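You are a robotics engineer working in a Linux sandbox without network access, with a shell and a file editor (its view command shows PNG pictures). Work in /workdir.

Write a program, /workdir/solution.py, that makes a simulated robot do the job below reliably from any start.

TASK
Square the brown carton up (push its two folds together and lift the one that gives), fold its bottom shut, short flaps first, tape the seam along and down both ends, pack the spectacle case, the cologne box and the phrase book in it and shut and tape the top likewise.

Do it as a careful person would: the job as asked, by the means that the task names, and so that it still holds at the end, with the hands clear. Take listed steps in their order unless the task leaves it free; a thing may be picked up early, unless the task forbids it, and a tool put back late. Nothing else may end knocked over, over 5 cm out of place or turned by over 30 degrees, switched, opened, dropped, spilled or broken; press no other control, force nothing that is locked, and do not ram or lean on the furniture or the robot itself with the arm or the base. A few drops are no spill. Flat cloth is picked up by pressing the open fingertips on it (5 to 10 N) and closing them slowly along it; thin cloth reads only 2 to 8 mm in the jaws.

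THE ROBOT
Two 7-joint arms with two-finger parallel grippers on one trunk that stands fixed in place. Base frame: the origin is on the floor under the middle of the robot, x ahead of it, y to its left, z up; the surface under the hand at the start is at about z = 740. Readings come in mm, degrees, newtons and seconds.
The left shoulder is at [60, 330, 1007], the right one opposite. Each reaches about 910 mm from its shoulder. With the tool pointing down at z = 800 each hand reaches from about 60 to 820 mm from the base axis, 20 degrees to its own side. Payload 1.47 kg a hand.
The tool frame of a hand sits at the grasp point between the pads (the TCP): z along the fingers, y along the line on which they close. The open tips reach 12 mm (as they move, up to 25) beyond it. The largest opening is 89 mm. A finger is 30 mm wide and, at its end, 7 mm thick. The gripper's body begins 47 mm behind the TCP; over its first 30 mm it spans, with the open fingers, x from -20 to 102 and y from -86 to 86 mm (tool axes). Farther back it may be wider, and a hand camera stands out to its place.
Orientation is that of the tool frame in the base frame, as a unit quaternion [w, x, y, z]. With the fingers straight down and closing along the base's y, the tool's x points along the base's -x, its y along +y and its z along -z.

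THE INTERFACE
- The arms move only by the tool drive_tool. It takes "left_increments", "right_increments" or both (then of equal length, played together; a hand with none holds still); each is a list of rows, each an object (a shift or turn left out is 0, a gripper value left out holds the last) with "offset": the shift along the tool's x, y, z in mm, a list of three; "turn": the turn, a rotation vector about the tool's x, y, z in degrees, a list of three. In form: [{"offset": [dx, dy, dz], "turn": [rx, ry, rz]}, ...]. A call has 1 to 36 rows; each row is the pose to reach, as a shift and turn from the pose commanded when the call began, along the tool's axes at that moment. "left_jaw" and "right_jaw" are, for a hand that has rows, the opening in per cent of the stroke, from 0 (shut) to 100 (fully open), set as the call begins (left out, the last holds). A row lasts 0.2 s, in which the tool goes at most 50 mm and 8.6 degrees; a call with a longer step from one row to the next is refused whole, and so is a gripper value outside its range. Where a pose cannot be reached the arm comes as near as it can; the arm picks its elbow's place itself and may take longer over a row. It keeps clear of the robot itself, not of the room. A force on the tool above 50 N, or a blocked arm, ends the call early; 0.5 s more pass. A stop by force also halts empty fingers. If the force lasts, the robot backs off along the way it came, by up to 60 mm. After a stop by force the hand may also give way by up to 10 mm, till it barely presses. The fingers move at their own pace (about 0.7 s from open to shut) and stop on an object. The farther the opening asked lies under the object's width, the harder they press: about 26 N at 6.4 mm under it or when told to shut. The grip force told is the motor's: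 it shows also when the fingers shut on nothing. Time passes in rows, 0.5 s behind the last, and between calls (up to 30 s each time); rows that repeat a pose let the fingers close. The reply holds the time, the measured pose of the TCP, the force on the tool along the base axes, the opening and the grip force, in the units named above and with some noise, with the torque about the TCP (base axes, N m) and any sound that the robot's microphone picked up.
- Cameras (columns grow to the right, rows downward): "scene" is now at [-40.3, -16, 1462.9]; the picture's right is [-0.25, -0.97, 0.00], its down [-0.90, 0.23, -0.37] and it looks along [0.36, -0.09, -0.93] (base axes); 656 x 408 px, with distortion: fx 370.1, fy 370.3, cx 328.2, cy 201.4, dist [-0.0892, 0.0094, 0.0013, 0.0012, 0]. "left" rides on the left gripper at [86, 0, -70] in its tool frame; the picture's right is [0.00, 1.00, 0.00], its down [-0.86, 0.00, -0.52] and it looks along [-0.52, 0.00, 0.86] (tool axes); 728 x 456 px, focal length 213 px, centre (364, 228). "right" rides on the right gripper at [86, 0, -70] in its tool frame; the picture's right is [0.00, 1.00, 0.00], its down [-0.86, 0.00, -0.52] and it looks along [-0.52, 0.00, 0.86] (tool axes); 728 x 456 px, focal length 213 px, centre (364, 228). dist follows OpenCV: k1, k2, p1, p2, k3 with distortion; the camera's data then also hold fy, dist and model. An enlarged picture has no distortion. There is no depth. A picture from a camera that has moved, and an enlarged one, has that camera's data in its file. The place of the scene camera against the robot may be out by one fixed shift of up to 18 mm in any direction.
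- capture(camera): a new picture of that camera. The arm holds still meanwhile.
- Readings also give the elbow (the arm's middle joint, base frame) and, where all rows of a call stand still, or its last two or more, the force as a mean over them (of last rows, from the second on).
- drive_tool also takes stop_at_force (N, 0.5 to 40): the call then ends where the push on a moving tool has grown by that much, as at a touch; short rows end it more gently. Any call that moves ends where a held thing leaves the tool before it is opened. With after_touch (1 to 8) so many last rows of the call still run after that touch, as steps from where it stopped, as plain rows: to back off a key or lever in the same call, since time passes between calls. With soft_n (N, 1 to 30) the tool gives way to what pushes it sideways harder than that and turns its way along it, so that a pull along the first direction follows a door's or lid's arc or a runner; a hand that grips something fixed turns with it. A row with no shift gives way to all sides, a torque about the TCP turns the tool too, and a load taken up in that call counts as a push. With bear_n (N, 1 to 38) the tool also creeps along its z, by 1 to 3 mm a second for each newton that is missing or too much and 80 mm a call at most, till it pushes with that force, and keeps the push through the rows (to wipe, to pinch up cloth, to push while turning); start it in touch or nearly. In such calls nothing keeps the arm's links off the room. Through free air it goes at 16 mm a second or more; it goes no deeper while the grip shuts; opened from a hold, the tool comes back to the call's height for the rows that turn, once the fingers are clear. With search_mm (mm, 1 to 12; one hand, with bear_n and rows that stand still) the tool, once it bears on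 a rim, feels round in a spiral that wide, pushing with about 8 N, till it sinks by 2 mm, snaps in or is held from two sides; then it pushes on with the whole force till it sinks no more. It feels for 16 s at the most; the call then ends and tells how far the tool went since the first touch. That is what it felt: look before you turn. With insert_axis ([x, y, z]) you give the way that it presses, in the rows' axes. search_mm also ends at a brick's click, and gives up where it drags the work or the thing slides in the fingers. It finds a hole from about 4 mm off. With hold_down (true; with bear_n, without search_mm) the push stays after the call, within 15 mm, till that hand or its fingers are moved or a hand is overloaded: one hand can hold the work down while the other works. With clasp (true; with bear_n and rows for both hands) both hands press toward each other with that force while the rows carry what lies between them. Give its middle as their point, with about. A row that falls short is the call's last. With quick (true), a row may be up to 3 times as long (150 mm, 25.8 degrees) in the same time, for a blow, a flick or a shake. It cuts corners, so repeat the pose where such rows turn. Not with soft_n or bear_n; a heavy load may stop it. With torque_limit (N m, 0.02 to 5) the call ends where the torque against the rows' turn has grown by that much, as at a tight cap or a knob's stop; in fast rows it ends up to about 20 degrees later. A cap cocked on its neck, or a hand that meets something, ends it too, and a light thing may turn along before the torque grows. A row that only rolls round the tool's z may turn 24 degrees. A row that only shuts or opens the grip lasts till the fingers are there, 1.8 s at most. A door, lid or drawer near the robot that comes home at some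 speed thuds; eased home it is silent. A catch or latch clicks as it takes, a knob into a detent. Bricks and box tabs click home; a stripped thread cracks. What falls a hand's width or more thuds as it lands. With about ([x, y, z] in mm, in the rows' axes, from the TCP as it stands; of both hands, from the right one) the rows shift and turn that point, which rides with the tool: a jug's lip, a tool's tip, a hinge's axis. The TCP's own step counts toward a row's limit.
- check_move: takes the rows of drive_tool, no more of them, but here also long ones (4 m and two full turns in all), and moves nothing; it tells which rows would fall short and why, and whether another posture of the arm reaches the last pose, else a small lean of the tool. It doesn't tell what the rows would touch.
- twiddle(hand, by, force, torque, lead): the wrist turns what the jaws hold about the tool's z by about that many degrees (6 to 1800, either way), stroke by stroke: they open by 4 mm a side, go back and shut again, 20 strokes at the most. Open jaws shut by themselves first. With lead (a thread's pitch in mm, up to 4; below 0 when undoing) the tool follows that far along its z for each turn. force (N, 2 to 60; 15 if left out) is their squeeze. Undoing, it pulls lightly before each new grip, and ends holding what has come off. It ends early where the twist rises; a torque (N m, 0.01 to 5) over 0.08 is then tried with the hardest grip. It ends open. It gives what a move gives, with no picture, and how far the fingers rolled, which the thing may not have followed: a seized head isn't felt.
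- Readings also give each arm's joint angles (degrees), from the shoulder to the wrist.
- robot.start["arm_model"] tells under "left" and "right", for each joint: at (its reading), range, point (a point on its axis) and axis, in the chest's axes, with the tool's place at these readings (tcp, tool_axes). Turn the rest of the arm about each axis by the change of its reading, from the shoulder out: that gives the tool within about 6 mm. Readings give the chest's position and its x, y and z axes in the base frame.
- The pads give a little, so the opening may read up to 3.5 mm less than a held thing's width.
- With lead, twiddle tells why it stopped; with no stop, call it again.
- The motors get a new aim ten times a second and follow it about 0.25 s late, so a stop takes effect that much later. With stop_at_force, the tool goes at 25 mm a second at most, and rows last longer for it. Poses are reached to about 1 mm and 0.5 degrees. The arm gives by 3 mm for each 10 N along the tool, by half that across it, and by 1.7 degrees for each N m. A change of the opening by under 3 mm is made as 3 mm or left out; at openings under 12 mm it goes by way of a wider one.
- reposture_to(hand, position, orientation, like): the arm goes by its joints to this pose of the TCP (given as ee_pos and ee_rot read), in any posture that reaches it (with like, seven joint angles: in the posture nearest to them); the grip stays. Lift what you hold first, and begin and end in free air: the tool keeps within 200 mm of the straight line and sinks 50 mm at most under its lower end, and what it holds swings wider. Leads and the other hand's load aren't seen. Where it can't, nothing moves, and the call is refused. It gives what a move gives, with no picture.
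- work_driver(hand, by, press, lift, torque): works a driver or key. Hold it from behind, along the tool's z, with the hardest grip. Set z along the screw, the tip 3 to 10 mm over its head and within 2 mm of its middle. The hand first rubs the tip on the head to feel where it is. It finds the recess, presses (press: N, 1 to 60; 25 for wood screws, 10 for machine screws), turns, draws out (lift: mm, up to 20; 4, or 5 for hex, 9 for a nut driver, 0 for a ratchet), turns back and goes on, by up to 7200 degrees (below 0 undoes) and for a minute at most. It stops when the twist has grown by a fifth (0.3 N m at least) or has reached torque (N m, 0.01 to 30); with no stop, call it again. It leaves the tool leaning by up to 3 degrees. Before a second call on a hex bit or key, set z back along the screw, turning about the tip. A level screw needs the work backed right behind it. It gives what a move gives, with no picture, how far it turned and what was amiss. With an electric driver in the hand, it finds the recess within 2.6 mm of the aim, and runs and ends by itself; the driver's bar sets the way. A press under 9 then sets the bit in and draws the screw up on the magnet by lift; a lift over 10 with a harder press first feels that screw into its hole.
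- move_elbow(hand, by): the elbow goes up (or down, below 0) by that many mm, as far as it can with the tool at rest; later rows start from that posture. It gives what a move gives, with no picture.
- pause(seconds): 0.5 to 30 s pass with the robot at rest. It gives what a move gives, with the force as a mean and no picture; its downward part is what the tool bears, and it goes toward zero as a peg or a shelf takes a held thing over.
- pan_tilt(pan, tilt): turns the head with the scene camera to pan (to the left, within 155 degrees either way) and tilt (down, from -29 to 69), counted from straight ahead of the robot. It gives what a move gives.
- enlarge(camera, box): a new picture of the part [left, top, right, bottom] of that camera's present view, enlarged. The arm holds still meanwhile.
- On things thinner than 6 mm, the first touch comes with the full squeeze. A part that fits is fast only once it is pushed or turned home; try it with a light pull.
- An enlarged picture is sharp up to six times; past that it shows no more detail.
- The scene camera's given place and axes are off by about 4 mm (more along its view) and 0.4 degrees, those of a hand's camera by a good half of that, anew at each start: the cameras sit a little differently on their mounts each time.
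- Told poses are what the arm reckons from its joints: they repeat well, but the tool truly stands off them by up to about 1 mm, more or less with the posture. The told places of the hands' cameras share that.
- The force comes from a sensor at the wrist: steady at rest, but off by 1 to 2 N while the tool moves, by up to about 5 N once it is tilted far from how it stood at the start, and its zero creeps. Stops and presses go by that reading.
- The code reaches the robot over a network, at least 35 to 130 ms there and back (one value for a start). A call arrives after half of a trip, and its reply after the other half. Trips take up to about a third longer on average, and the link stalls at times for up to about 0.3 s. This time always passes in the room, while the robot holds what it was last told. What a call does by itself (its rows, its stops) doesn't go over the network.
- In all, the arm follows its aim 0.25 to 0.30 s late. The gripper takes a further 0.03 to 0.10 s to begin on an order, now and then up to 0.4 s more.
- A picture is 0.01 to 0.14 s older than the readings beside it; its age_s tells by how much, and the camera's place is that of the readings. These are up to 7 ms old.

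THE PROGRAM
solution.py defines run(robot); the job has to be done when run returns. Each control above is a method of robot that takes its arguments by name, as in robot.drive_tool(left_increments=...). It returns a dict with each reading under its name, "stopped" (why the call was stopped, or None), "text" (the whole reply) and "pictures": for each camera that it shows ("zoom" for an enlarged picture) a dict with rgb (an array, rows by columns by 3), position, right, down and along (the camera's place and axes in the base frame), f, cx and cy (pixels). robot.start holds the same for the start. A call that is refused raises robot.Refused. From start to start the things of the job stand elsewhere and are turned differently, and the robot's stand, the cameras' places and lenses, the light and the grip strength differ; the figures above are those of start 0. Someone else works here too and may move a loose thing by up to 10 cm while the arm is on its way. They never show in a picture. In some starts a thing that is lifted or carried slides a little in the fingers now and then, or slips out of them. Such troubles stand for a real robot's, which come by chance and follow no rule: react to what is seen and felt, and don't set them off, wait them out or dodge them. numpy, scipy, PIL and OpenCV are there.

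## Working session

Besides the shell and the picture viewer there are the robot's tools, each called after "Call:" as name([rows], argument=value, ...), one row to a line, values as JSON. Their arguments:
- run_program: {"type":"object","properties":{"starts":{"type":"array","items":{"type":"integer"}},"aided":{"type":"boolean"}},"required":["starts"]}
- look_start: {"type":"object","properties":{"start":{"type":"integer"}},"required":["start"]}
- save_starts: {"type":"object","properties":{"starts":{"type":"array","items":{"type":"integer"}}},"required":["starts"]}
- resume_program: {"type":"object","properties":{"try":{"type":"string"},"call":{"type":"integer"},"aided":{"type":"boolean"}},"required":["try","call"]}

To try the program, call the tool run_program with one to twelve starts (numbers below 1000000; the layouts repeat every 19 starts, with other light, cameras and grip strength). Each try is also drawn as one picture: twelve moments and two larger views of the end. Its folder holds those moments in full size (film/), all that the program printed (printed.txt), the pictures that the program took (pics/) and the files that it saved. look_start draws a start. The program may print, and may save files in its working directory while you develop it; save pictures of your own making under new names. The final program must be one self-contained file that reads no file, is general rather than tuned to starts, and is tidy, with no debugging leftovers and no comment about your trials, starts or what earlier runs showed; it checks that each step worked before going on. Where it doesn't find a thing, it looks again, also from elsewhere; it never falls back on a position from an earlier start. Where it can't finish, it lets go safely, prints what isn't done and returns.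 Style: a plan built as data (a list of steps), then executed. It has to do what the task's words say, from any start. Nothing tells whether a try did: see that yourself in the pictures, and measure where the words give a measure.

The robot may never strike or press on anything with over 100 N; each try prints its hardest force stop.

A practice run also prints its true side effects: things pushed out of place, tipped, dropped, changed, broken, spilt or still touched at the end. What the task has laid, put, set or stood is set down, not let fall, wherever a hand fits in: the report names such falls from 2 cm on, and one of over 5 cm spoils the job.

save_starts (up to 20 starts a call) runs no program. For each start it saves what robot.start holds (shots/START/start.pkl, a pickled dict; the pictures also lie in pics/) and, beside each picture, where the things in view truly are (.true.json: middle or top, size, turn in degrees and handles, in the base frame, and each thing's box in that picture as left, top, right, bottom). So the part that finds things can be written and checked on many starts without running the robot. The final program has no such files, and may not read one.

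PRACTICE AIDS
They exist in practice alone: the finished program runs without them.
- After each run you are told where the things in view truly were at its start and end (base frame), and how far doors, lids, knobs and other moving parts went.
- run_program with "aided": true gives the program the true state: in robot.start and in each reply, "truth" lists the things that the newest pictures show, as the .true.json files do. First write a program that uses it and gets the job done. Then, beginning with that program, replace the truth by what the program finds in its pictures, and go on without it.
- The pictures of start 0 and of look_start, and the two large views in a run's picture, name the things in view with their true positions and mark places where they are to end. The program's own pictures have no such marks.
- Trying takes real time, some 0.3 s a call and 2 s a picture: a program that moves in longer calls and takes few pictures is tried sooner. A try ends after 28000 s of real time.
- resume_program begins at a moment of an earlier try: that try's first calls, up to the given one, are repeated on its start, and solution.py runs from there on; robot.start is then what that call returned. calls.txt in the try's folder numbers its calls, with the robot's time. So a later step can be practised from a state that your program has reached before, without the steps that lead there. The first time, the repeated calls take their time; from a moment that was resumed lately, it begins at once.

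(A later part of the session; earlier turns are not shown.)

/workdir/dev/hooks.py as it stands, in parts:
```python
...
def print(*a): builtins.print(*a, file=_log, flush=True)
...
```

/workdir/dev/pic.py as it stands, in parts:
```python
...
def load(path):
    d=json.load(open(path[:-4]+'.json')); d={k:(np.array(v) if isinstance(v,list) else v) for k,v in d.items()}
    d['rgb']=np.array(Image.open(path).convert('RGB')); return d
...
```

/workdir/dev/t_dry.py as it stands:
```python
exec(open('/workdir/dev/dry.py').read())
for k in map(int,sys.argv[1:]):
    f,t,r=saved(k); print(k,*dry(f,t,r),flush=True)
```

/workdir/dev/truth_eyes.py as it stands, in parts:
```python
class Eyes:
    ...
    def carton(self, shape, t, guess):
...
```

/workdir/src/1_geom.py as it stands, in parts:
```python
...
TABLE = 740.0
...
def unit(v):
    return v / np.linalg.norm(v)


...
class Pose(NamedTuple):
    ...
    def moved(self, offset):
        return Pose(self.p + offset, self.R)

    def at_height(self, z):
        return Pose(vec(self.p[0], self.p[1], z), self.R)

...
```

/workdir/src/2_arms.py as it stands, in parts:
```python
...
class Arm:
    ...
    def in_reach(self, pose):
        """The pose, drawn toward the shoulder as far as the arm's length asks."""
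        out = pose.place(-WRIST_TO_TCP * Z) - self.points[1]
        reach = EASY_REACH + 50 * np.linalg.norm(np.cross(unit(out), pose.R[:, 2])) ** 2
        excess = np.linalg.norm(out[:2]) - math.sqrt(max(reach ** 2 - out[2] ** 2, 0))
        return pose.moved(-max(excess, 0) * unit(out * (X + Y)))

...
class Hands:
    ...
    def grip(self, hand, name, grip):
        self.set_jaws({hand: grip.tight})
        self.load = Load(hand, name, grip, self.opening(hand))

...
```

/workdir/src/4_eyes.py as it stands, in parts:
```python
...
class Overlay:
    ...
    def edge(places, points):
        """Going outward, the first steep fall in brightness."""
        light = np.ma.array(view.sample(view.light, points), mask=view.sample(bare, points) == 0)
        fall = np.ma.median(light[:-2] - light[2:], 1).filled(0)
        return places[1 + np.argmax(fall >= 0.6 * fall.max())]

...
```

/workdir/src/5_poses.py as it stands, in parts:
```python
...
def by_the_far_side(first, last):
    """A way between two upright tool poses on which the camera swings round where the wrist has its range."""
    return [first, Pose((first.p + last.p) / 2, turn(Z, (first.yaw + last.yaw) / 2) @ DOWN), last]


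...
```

```bash
cd /workdir; for d in runs/0{51,53,54,58,64,67,72,75,78}_*; do awk -v d=$(basename $d) '/^== /{st=$2} /^   at \[/{at=$0} /^Could not/{print d, "step", st, substr($0,11,75), "|", substr(at,8,70)}' $d/log.txt | grep -i "slipped" | head -2; done | cut -c1-190
```

```text
051_start41 step 6 tape the bottom: the tape gun slipped out of the fingers. | 'tape:1167', 'follow:908', 'move:346', 'play:308', 'check_loads:333']
051_start45 step 13 pack the phrase book: the phrase book slipped out of the fingers. | 'pack:1222', 'move:346', 'play:308', 'check_loads:333']
053_start50 step 9 pack the spectacle case: the spectacle case slipped out of the fingers. | 'pack:1431', 'move:389', 'play:346', 'check_load:376'] call 329
053_start50 step 13 tape the top: the tape gun slipped out of the fingers. | 'recover:1444', 'put_back:1306', 'enter:973', 'begin:474', 'withdraw:4
053_start56 step 5 tape the bottom: the tape gun slipped out of the fingers. | 'lay_strip:1329', 'enter:973', 'begin:474', 'withdraw:428', 'move:389'
053_start68 step 10 pack the cologne box: the cologne box slipped out of the fingers. | 'pack:1430', 'take:1289', 'move:389', 'play:346', 'check_load:376'] ca
054_start71 step 10 pack the cologne box: the cologne box slipped out of the fingers. | 'pack:1454', 'take:1297', 'move:389', 'play:346', 'check_load:376'] ca
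058_start76 step 13 tape the top: the tape gun slipped out of the fingers. | 'put_back:1353', 'lower_load:1343', 'move:401', 'play:358', 'check_loa
064_start108 step 4 tape the bottom: the tape gun slipped out of the fingers. | 'lay_strip:1423', 'enter:1032', 'begin:489', 'withdraw:436', 'move:397
064_start108 step 10 pack the cologne box: the cologne box slipped out of the fingers. | 'pack:1503', 'move:397', 'play:354', 'check_load:384'] call 382
064_start110 step 4 tape the bottom: the tape gun slipped out of the fingers. | 'put_back:1403', 'enter:1032', 'begin:498', 'reposture:477', 'check_lo
064_start112 step 4 tape the bottom: the tape gun slipped out of the fingers. | 'lay_strip:1423', 'enter:1032', 'begin:489', 'withdraw:436', 'move:397
064_start112 step 11 pack the phrase book: the phrase book slipped out of the fingers. | 'pack:1503', 'move:397', 'play:354', 'check_load:384'] call 415
067_start115 step 10 pack the cologne box: the cologne box slipped out of the fingers. | 'pack:1520', 'take:1399', 'move:404', 'play:362', 'check_load:392'] ca
067_start119 step 11 pack the phrase book: the phrase book slipped out of the fingers. | 'pack:1521', 'move:404', 'play:362', 'check_load:392'] call 398
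067_start119 step 13 tape the top: the tape gun slipped out of the fingers. | 'lay_strip:1440', 'enter:1042', 'begin:497', 'withdraw:443', 'move:404
067_start124 step 11 pack the phrase book: the phrase book slipped out of the fingers. | 'pack:1520', 'take:1399', 'move:404', 'play:362', 'check_load:392'] ca
067_start124 step 11 pack the phrase book: the phrase book slipped out of the fingers. | 'pack:1521', 'move:404', 'play:362', 'check_load:392'] call 418
072_start128 step 11 pack the phrase book: the phrase book slipped out of the fingers. | 'pack:1524', 'take:1399', 'move:404', 'play:362', 'check_load:392'] ca
072_start135 step 13 tape the top: the tape gun slipped out of the fingers. | 'lay_strip:1442', 'enter:1042', 'begin:497', 'withdraw:443', 'move:404
075_start138 step 13 tape the top: the tape gun slipped out of the fingers. | 'put_back:1445', 'enter:1057', 'begin:506', 'reposture:485', 'check_lo
075_start138 step 14 leave the tape gun in its place: the tape gun slipped out of the fingers. | 'return_gun:1614', 'put_back:1445', 'enter:1058', 'move:404', 'play:36
075_start140 step 10 pack the cologne box: the cologne box slipped out of the fingers. | 'pack:1553', 'move:404', 'play:362', 'check_load:392'] call 364
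075_start140 step 10 pack the cologne box: the cologne box slipped out of the fingers. | 'pack:1553', 'move:404', 'play:362', 'check_load:392'] call 405
075_start146 step 11 pack the phrase book: the phrase book slipped out of the fingers. | 'pack:1552', 'take:1427', 'move:404', 'play:362', 'check_load:392'] ca
075_start147 step 9 pack the spectacle case: the spectacle case slipped out of the fingers. | 'pack:1553', 'move:404', 'play:362', 'check_load:392'] call 344
075_start147 step 11 pack the phrase book: the phrase book slipped out of the fingers. | 'pack:1553', 'move:404', 'play:362', 'check_load:392'] call 438
075_start153 step 9 pack the spectacle case: the spectacle case slipped out of the fingers. | 'pack:1553', 'move:404', 'play:362', 'check_load:392'] call 369
078_start154 step 4 tape the bottom: the tape gun slipped out of the fingers. | 'put_back:1453', 'enter:1068', 'move:404', 'play:362', 'check_load:392
078_start156 step 11 pack the phrase book: the phrase book slipped out of the fingers. | 'pack:1560', 'take:1435', 'move:404', 'play:362', 'check_load:392'] ca
078_start156 step 11 pack the phrase book: the phrase book slipped out of the fingers. | 'pack:1560', 'take:1435', 'move:404', 'play:362', 'check_load:392'] ca
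078_start158 step 4 tape the bottom: the tape gun slipped out of the fingers. | 'lay_strip:1478', 'enter:1067', 'begin:497', 'withdraw:443', 'move:404
078_start162 step 13 tape the top: the tape gun slipped out of the fingers. | 'put_back:1453', 'enter:1068', 'move:404', 'play:362', 'check_load:392
078_start164 step 13 tape the top: the tape gun slipped out of the fingers. | 'put_back:1453', 'enter:1068', 'move:404', 'play:362', 'check_load:392
078_start172 step 13 tape the top: the tape gun slipped out of the fingers. | 'take:1435', 'move:404', 'play:362', 'check_load:392'] call 479
```

```bash
cd /workdir; sed -n '/== 9 /,$p' runs/085_start174/log.txt | cut -c1-170 | grep -v " q \[" | head -24; grep room runs/085_start174/log.txt; sed -n '/^def grips_for/,/^def touches/p' src/5_poses.py; python3 - <<'E'
import pickle,numpy as np
for k,(f,t,r) in enumerate(pickle.load(open('/workdir/dev/layouts.pkl','rb')).values() if isinstance(pickle.load(open('/workdir/dev/layouts.pkl','rb')),dict) else pickle.load(open('/workdir/dev/layouts.pkl','rb'))):
    print(k,np.round(r[:2]),[(int(p[0]-r[0]),int(r[1]-p[1]),int(p[1])) for n,p in t.items() if n!='tape gun'])
E
```

```text
== 9 pack the spectacle case call 429 t 829
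pack fault 0.08968108749592929
   see spectacle case [r] at [368.4 181.1] -34.0 bend 2 misfit 0.05 moved 11 err [ 4.4 -3.9] 0.0
   inhand spectacle case [-5.   1.7  6.2] -2.4 misfit 0.04 true centre [16.5 -0.  26.3]
   446 >> heard: thud
   446 >> stopped in row 10 (right hand): the held thing left the tool; the commanded pose is now the measured one
   at ['pack:1607', 'move:404', '_play2:1903', 'play:362', 'check_load:392'] call 446
Could not pack the spectacle case: the spectacle case slipped out of the fingers.
   447 >> heard: thud, thud
   see flared [s] at [ 383.6 -213.3] 1.7 bend 1 misfit 0.02 moved 3
   see spectacle case [s] at [ 376.5 -602.6] 21.2 bend 0 misfit 0.30 moved 784 err [  159.5 -1216.6] -27.8
   see cologne box [s] at [508.4  64.1] -6.9 bend 0 misfit 0.02 moved 1 err [2.4 4.1] 1.1
   see phrase book [s] at [611.5 168.3] -67.4 bend 0 misfit 0.02 moved 2 err [-6.5  2.3] -0.4
   see tape gun [s] at [ 601.1 -563.6] 15.8 bend 0 misfit 0.02 moved 14 err [  5.3 -13.8] 0.8
   see spectacle case [s] at [ 379.6 -601.1] 24.9 bend 1 misfit 0.29 moved 782 err [  162.6 -1215.1] -24.1
   see spectacle case [s] at [534.2 664.8] 53.5 bend -0 misfit 0.27 moved 511 err [317.2  50.8] 4.5
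   see spectacle case [s] at [ 377.7 -598.7] 20.4 bend 7 misfit 0.33 moved 780 err [  160.7 -1212.7] -28.6
   see spectacle case [l] at [ 426. -565.] 15.1 bend 0 misfit 0.41 moved 748 err [  209. -1179.] -33.9
   see spectacle case [r] at [ 447.2 -546.2] 33.5 bend 18 misfit 0.38 moved 732
area 0.0
pack fault 0.11115865925935159
   see spectacle case [l] at [534.2 664.8] 53.5 bend 0 misfit 1.00 moved 0 err [317.2  50.8] 4.5
   at ['pack:1606', 'take:1473', 'reach_for:1466', 'aim_at:1460', 'home_in:1168', 'require:36'] call 481
Could not pack the spectacle case: "spectacle case" is not where it was seen.
   room [248.4 279.5 677.4 125. ] [-4.3 -0.6  0. ]
def grips_for(item):
    """The grips on an item, and the tool's pose when the item is on its seat in the carton."""
    _, width, height = item.size
    camera = -math.copysign(1, item.hand_at)
    tool = fingertips(vec(camera * (item.hand_at - item.seat[0]), 0, height - item.depth), DOWN, width)
    grips = [Grip(turned(Z, yaw) @ tool, turned(Z, yaw) @ tool.moved(vec(-45, 0, 110)), width, width + 18, width - 7)
             for yaw in (0, 180)]
    return grips, Pose(vec(0, *item.seat), turn(Z, 90 * camera)) @ tool


def touches(name, thing):
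0 [205. 227.] [(176, 73, 153), (84, 195, 31), (334, 125, 101)]
1 [216. 340.] [(154, 105, 235), (368, 198, 142), (363, 88, 252)]
2 [270. 127.] [(142, 93, 34), (132, 188, -61), (332, 118, 9)]
3 [268. 282.] [(95, 97, 185), (237, 222, 60), (349, 116, 166)]
4 [207. 124.] [(175, 67, 56), (219, 196, -73), (354, 126, -3)]
5 [211. 229.] [(244, 71, 157), (209, 195, 33), (364, 192, 36)]
6 [311. 190.] [(95, 133, 57), (240, 87, 103), (364, 200, -10)]
7 [207. 171.] [(94, 72, 98), (109, 181, -11), (355, 132, 38)]
8 [208. 229.] [(78, 82, 146), (245, 136, 92), (364, 106, 122)]
9 [316. 241.] [(284, 67, 173), (75, 188, 52), (231, 182, 58)]
10 [250. 269.] [(117, 127, 142), (247, 175, 94), (383, 140, 129)]
11 [313. 178.] [(95, 129, 49), (298, 100, 78), (424, 81, 97)]
12 [250. 279.] [(101, 126, 152), (292, 199, 79), (434, 123, 155)]
13 [263. 261.] [(118, 179, 82), (361, 213, 48), (374, 87, 174)]
14 [254. 188.] [(67, 132, 55), (212, 182, 5), (365, 119, 68)]
15 [318. 234.] [(84, 96, 137), (98, 244, -11), (241, 234, -1)]
16 [205. 234.] [(129, 102, 131), (329, 60, 173), (299, 199, 34)]
17 [320. 276.] [(99, 89, 186), (122, 188, 87), (335, 86, 189)]
18 [209. 223.] [(131, 85, 138), (142, 190, 33), (446, 142, 81)]
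```

```bash
cd /workdir; dev/do <<'E'
sub(J,"""            lifted = hands.arms[hand].in_reach((self.things[name] @ grip.tool).at_height(TABLE + 235))
            return [*by_the_far_side(lifted, self.carton @ above), self.carton @ seated]
""","""            # The thing rises on its way to the carton, and not beside the table's edge.
            at = self.things[name] @ grip.tool
            inward = (self.carton.p - at.p) * (X + Y)
            risen = at.moved(inward - unit(inward) * min(260, np.linalg.norm(inward))).at_height(TABLE + 235)
            return [*by_the_far_side(hands.arms[hand].in_reach(risen), self.carton @ above), self.carton @ seated]
""")
E
python3 dev/t_dry.py 0 1 3 12 17; dev/build quiet; cat dev/m | head -30
```

```text
0 [ 380. -210.] [1578.7  178.6] [0.16, 0.43, 0.04, 0.76, 0.0, 0.41, 0.71, 0.12, 0.1, 0.09, 0.07, 0.67, 0.77, 0.0, 0.17] [0.08, 0.04, 0.07]
1 [ 380. -200.] [1677.6  178.6] [0.16, 1.13, 0.07, 0.78, 0.0, 0.6, 0.82, 0.12, 0.17, 0.11, 0.06, 0.75, 0.76, 0.0, 0.16] [0.1, 0.11, 0.06]
3 [ 380. -210.] [1652.1  178.6] [0.19, 0.37, 0.04, 0.67, 0.0, 0.44, 0.71, 0.12, 0.17, 0.07, 0.11, 0.74, 0.66, 0.0, 0.17] [0.09, 0.07, 0.11]
12 [ 380. -210.] [1607.1  178.6] [0.16, 0.69, 0.04, 0.65, 0.0, 0.52, 0.68, 0.12, 0.17, 0.07, 0.13, 0.74, 0.64, 0.0, 0.17] [0.1, 0.07, 0.13]
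17 [ 400. -210.] [1488.2  221. ] [0.15, 0.39, 0.04, 0.78, 0.0, 0.36, 0.57, 0.12, 0.1, 0.1, 0.14, 0.72, 0.78, 0.0, 0.17] [0.09, 0.05, 0.14]
#!/usr/bin/env python3
"""m FIRST [LAST] [s=START] [n=MAXLINES]: short summary of runs (only the unusual lines)"""
import sys,glob,re
O=dict(a.split('=') for a in sys.argv[1:] if '=' in a); P=[a for a in sys.argv[1:] if '=' not in a]
a=int(P[0]); b=int(P[1]) if len(P)>1 else 9999; N=int(O.get('n',14))
for d in sorted(glob.glob('/workdir/runs/*'),key=lambda d:(int(d.split('/')[-1].split('_')[0]),d)):
    n=int(d.split('/')[-1].split('_')[0])
    if not a<=n<=b or ('s' in O and d.split('start')[1] not in O['s'].split(',')): continue
    try: L=open(d+'/log.txt').read().split('\n')
    except FileNotFoundError: print(d,'no log'); continue
    step=''; out=[]; heard=[]; first=None
    for i,l in enumerate(L):
        s=l.strip(); add=lambda t:out.append(f' [{step}] '+re.sub(r' +',' ',t))
        if l.startswith('=='): step=l.split()[1]; continue
        m=re.search(r' fault (-?[\d.]+)$',l)
        if m and not s.startswith('pack'):
            if float(m[1])>1.3: add(s[:100])
        elif s.startswith('see '):
            mis=float(re.search(r'misfit ([\d.]+)',s)[1]); mv=int(re.search(r'moved (\d+)',s)[1]); e=re.search(r'err \[(.*)\] (\S+)',s)
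            big=e and (max(abs(float(v)) for v in e[1].split())>(25 if '[s]' in s else 9) or abs(float(e[2]))>(6 if '[s]' in s else 3))
            former=L[i+1].strip().startswith('see ') and '[lr]' in s and L[i+1].split('[')[0]!=l.split('[')[0] and '[lr]' in L[i+1]
            if former:
                m2=float(re.search(r'misfit ([\d.]+)',L[i+1])[1])
                if mis<m2+.02: add(f'close call {mis} vs {m2} '+s[:20])
            elif mis>.17 or big or (mv>35 and step!='0'): add(s[:120])
        elif s.startswith('inhand'):
            v=[float(x) for x in re.search(r'\[(.*?)\]',s)[1].split()]; ang=float(re.search(r'\] (\S+) misfit',s)[1]); mis=float(re.search(r'misfit ([\d.]+)',s)[1])
            if mis>.17 or abs(v[0])>8 or abs(ang)>(5 if 'gun' in s else 8): add(s[:100])
        elif s.startswith('heard'): heard.append(s[6:])
        elif s.startswith('tape '):
```

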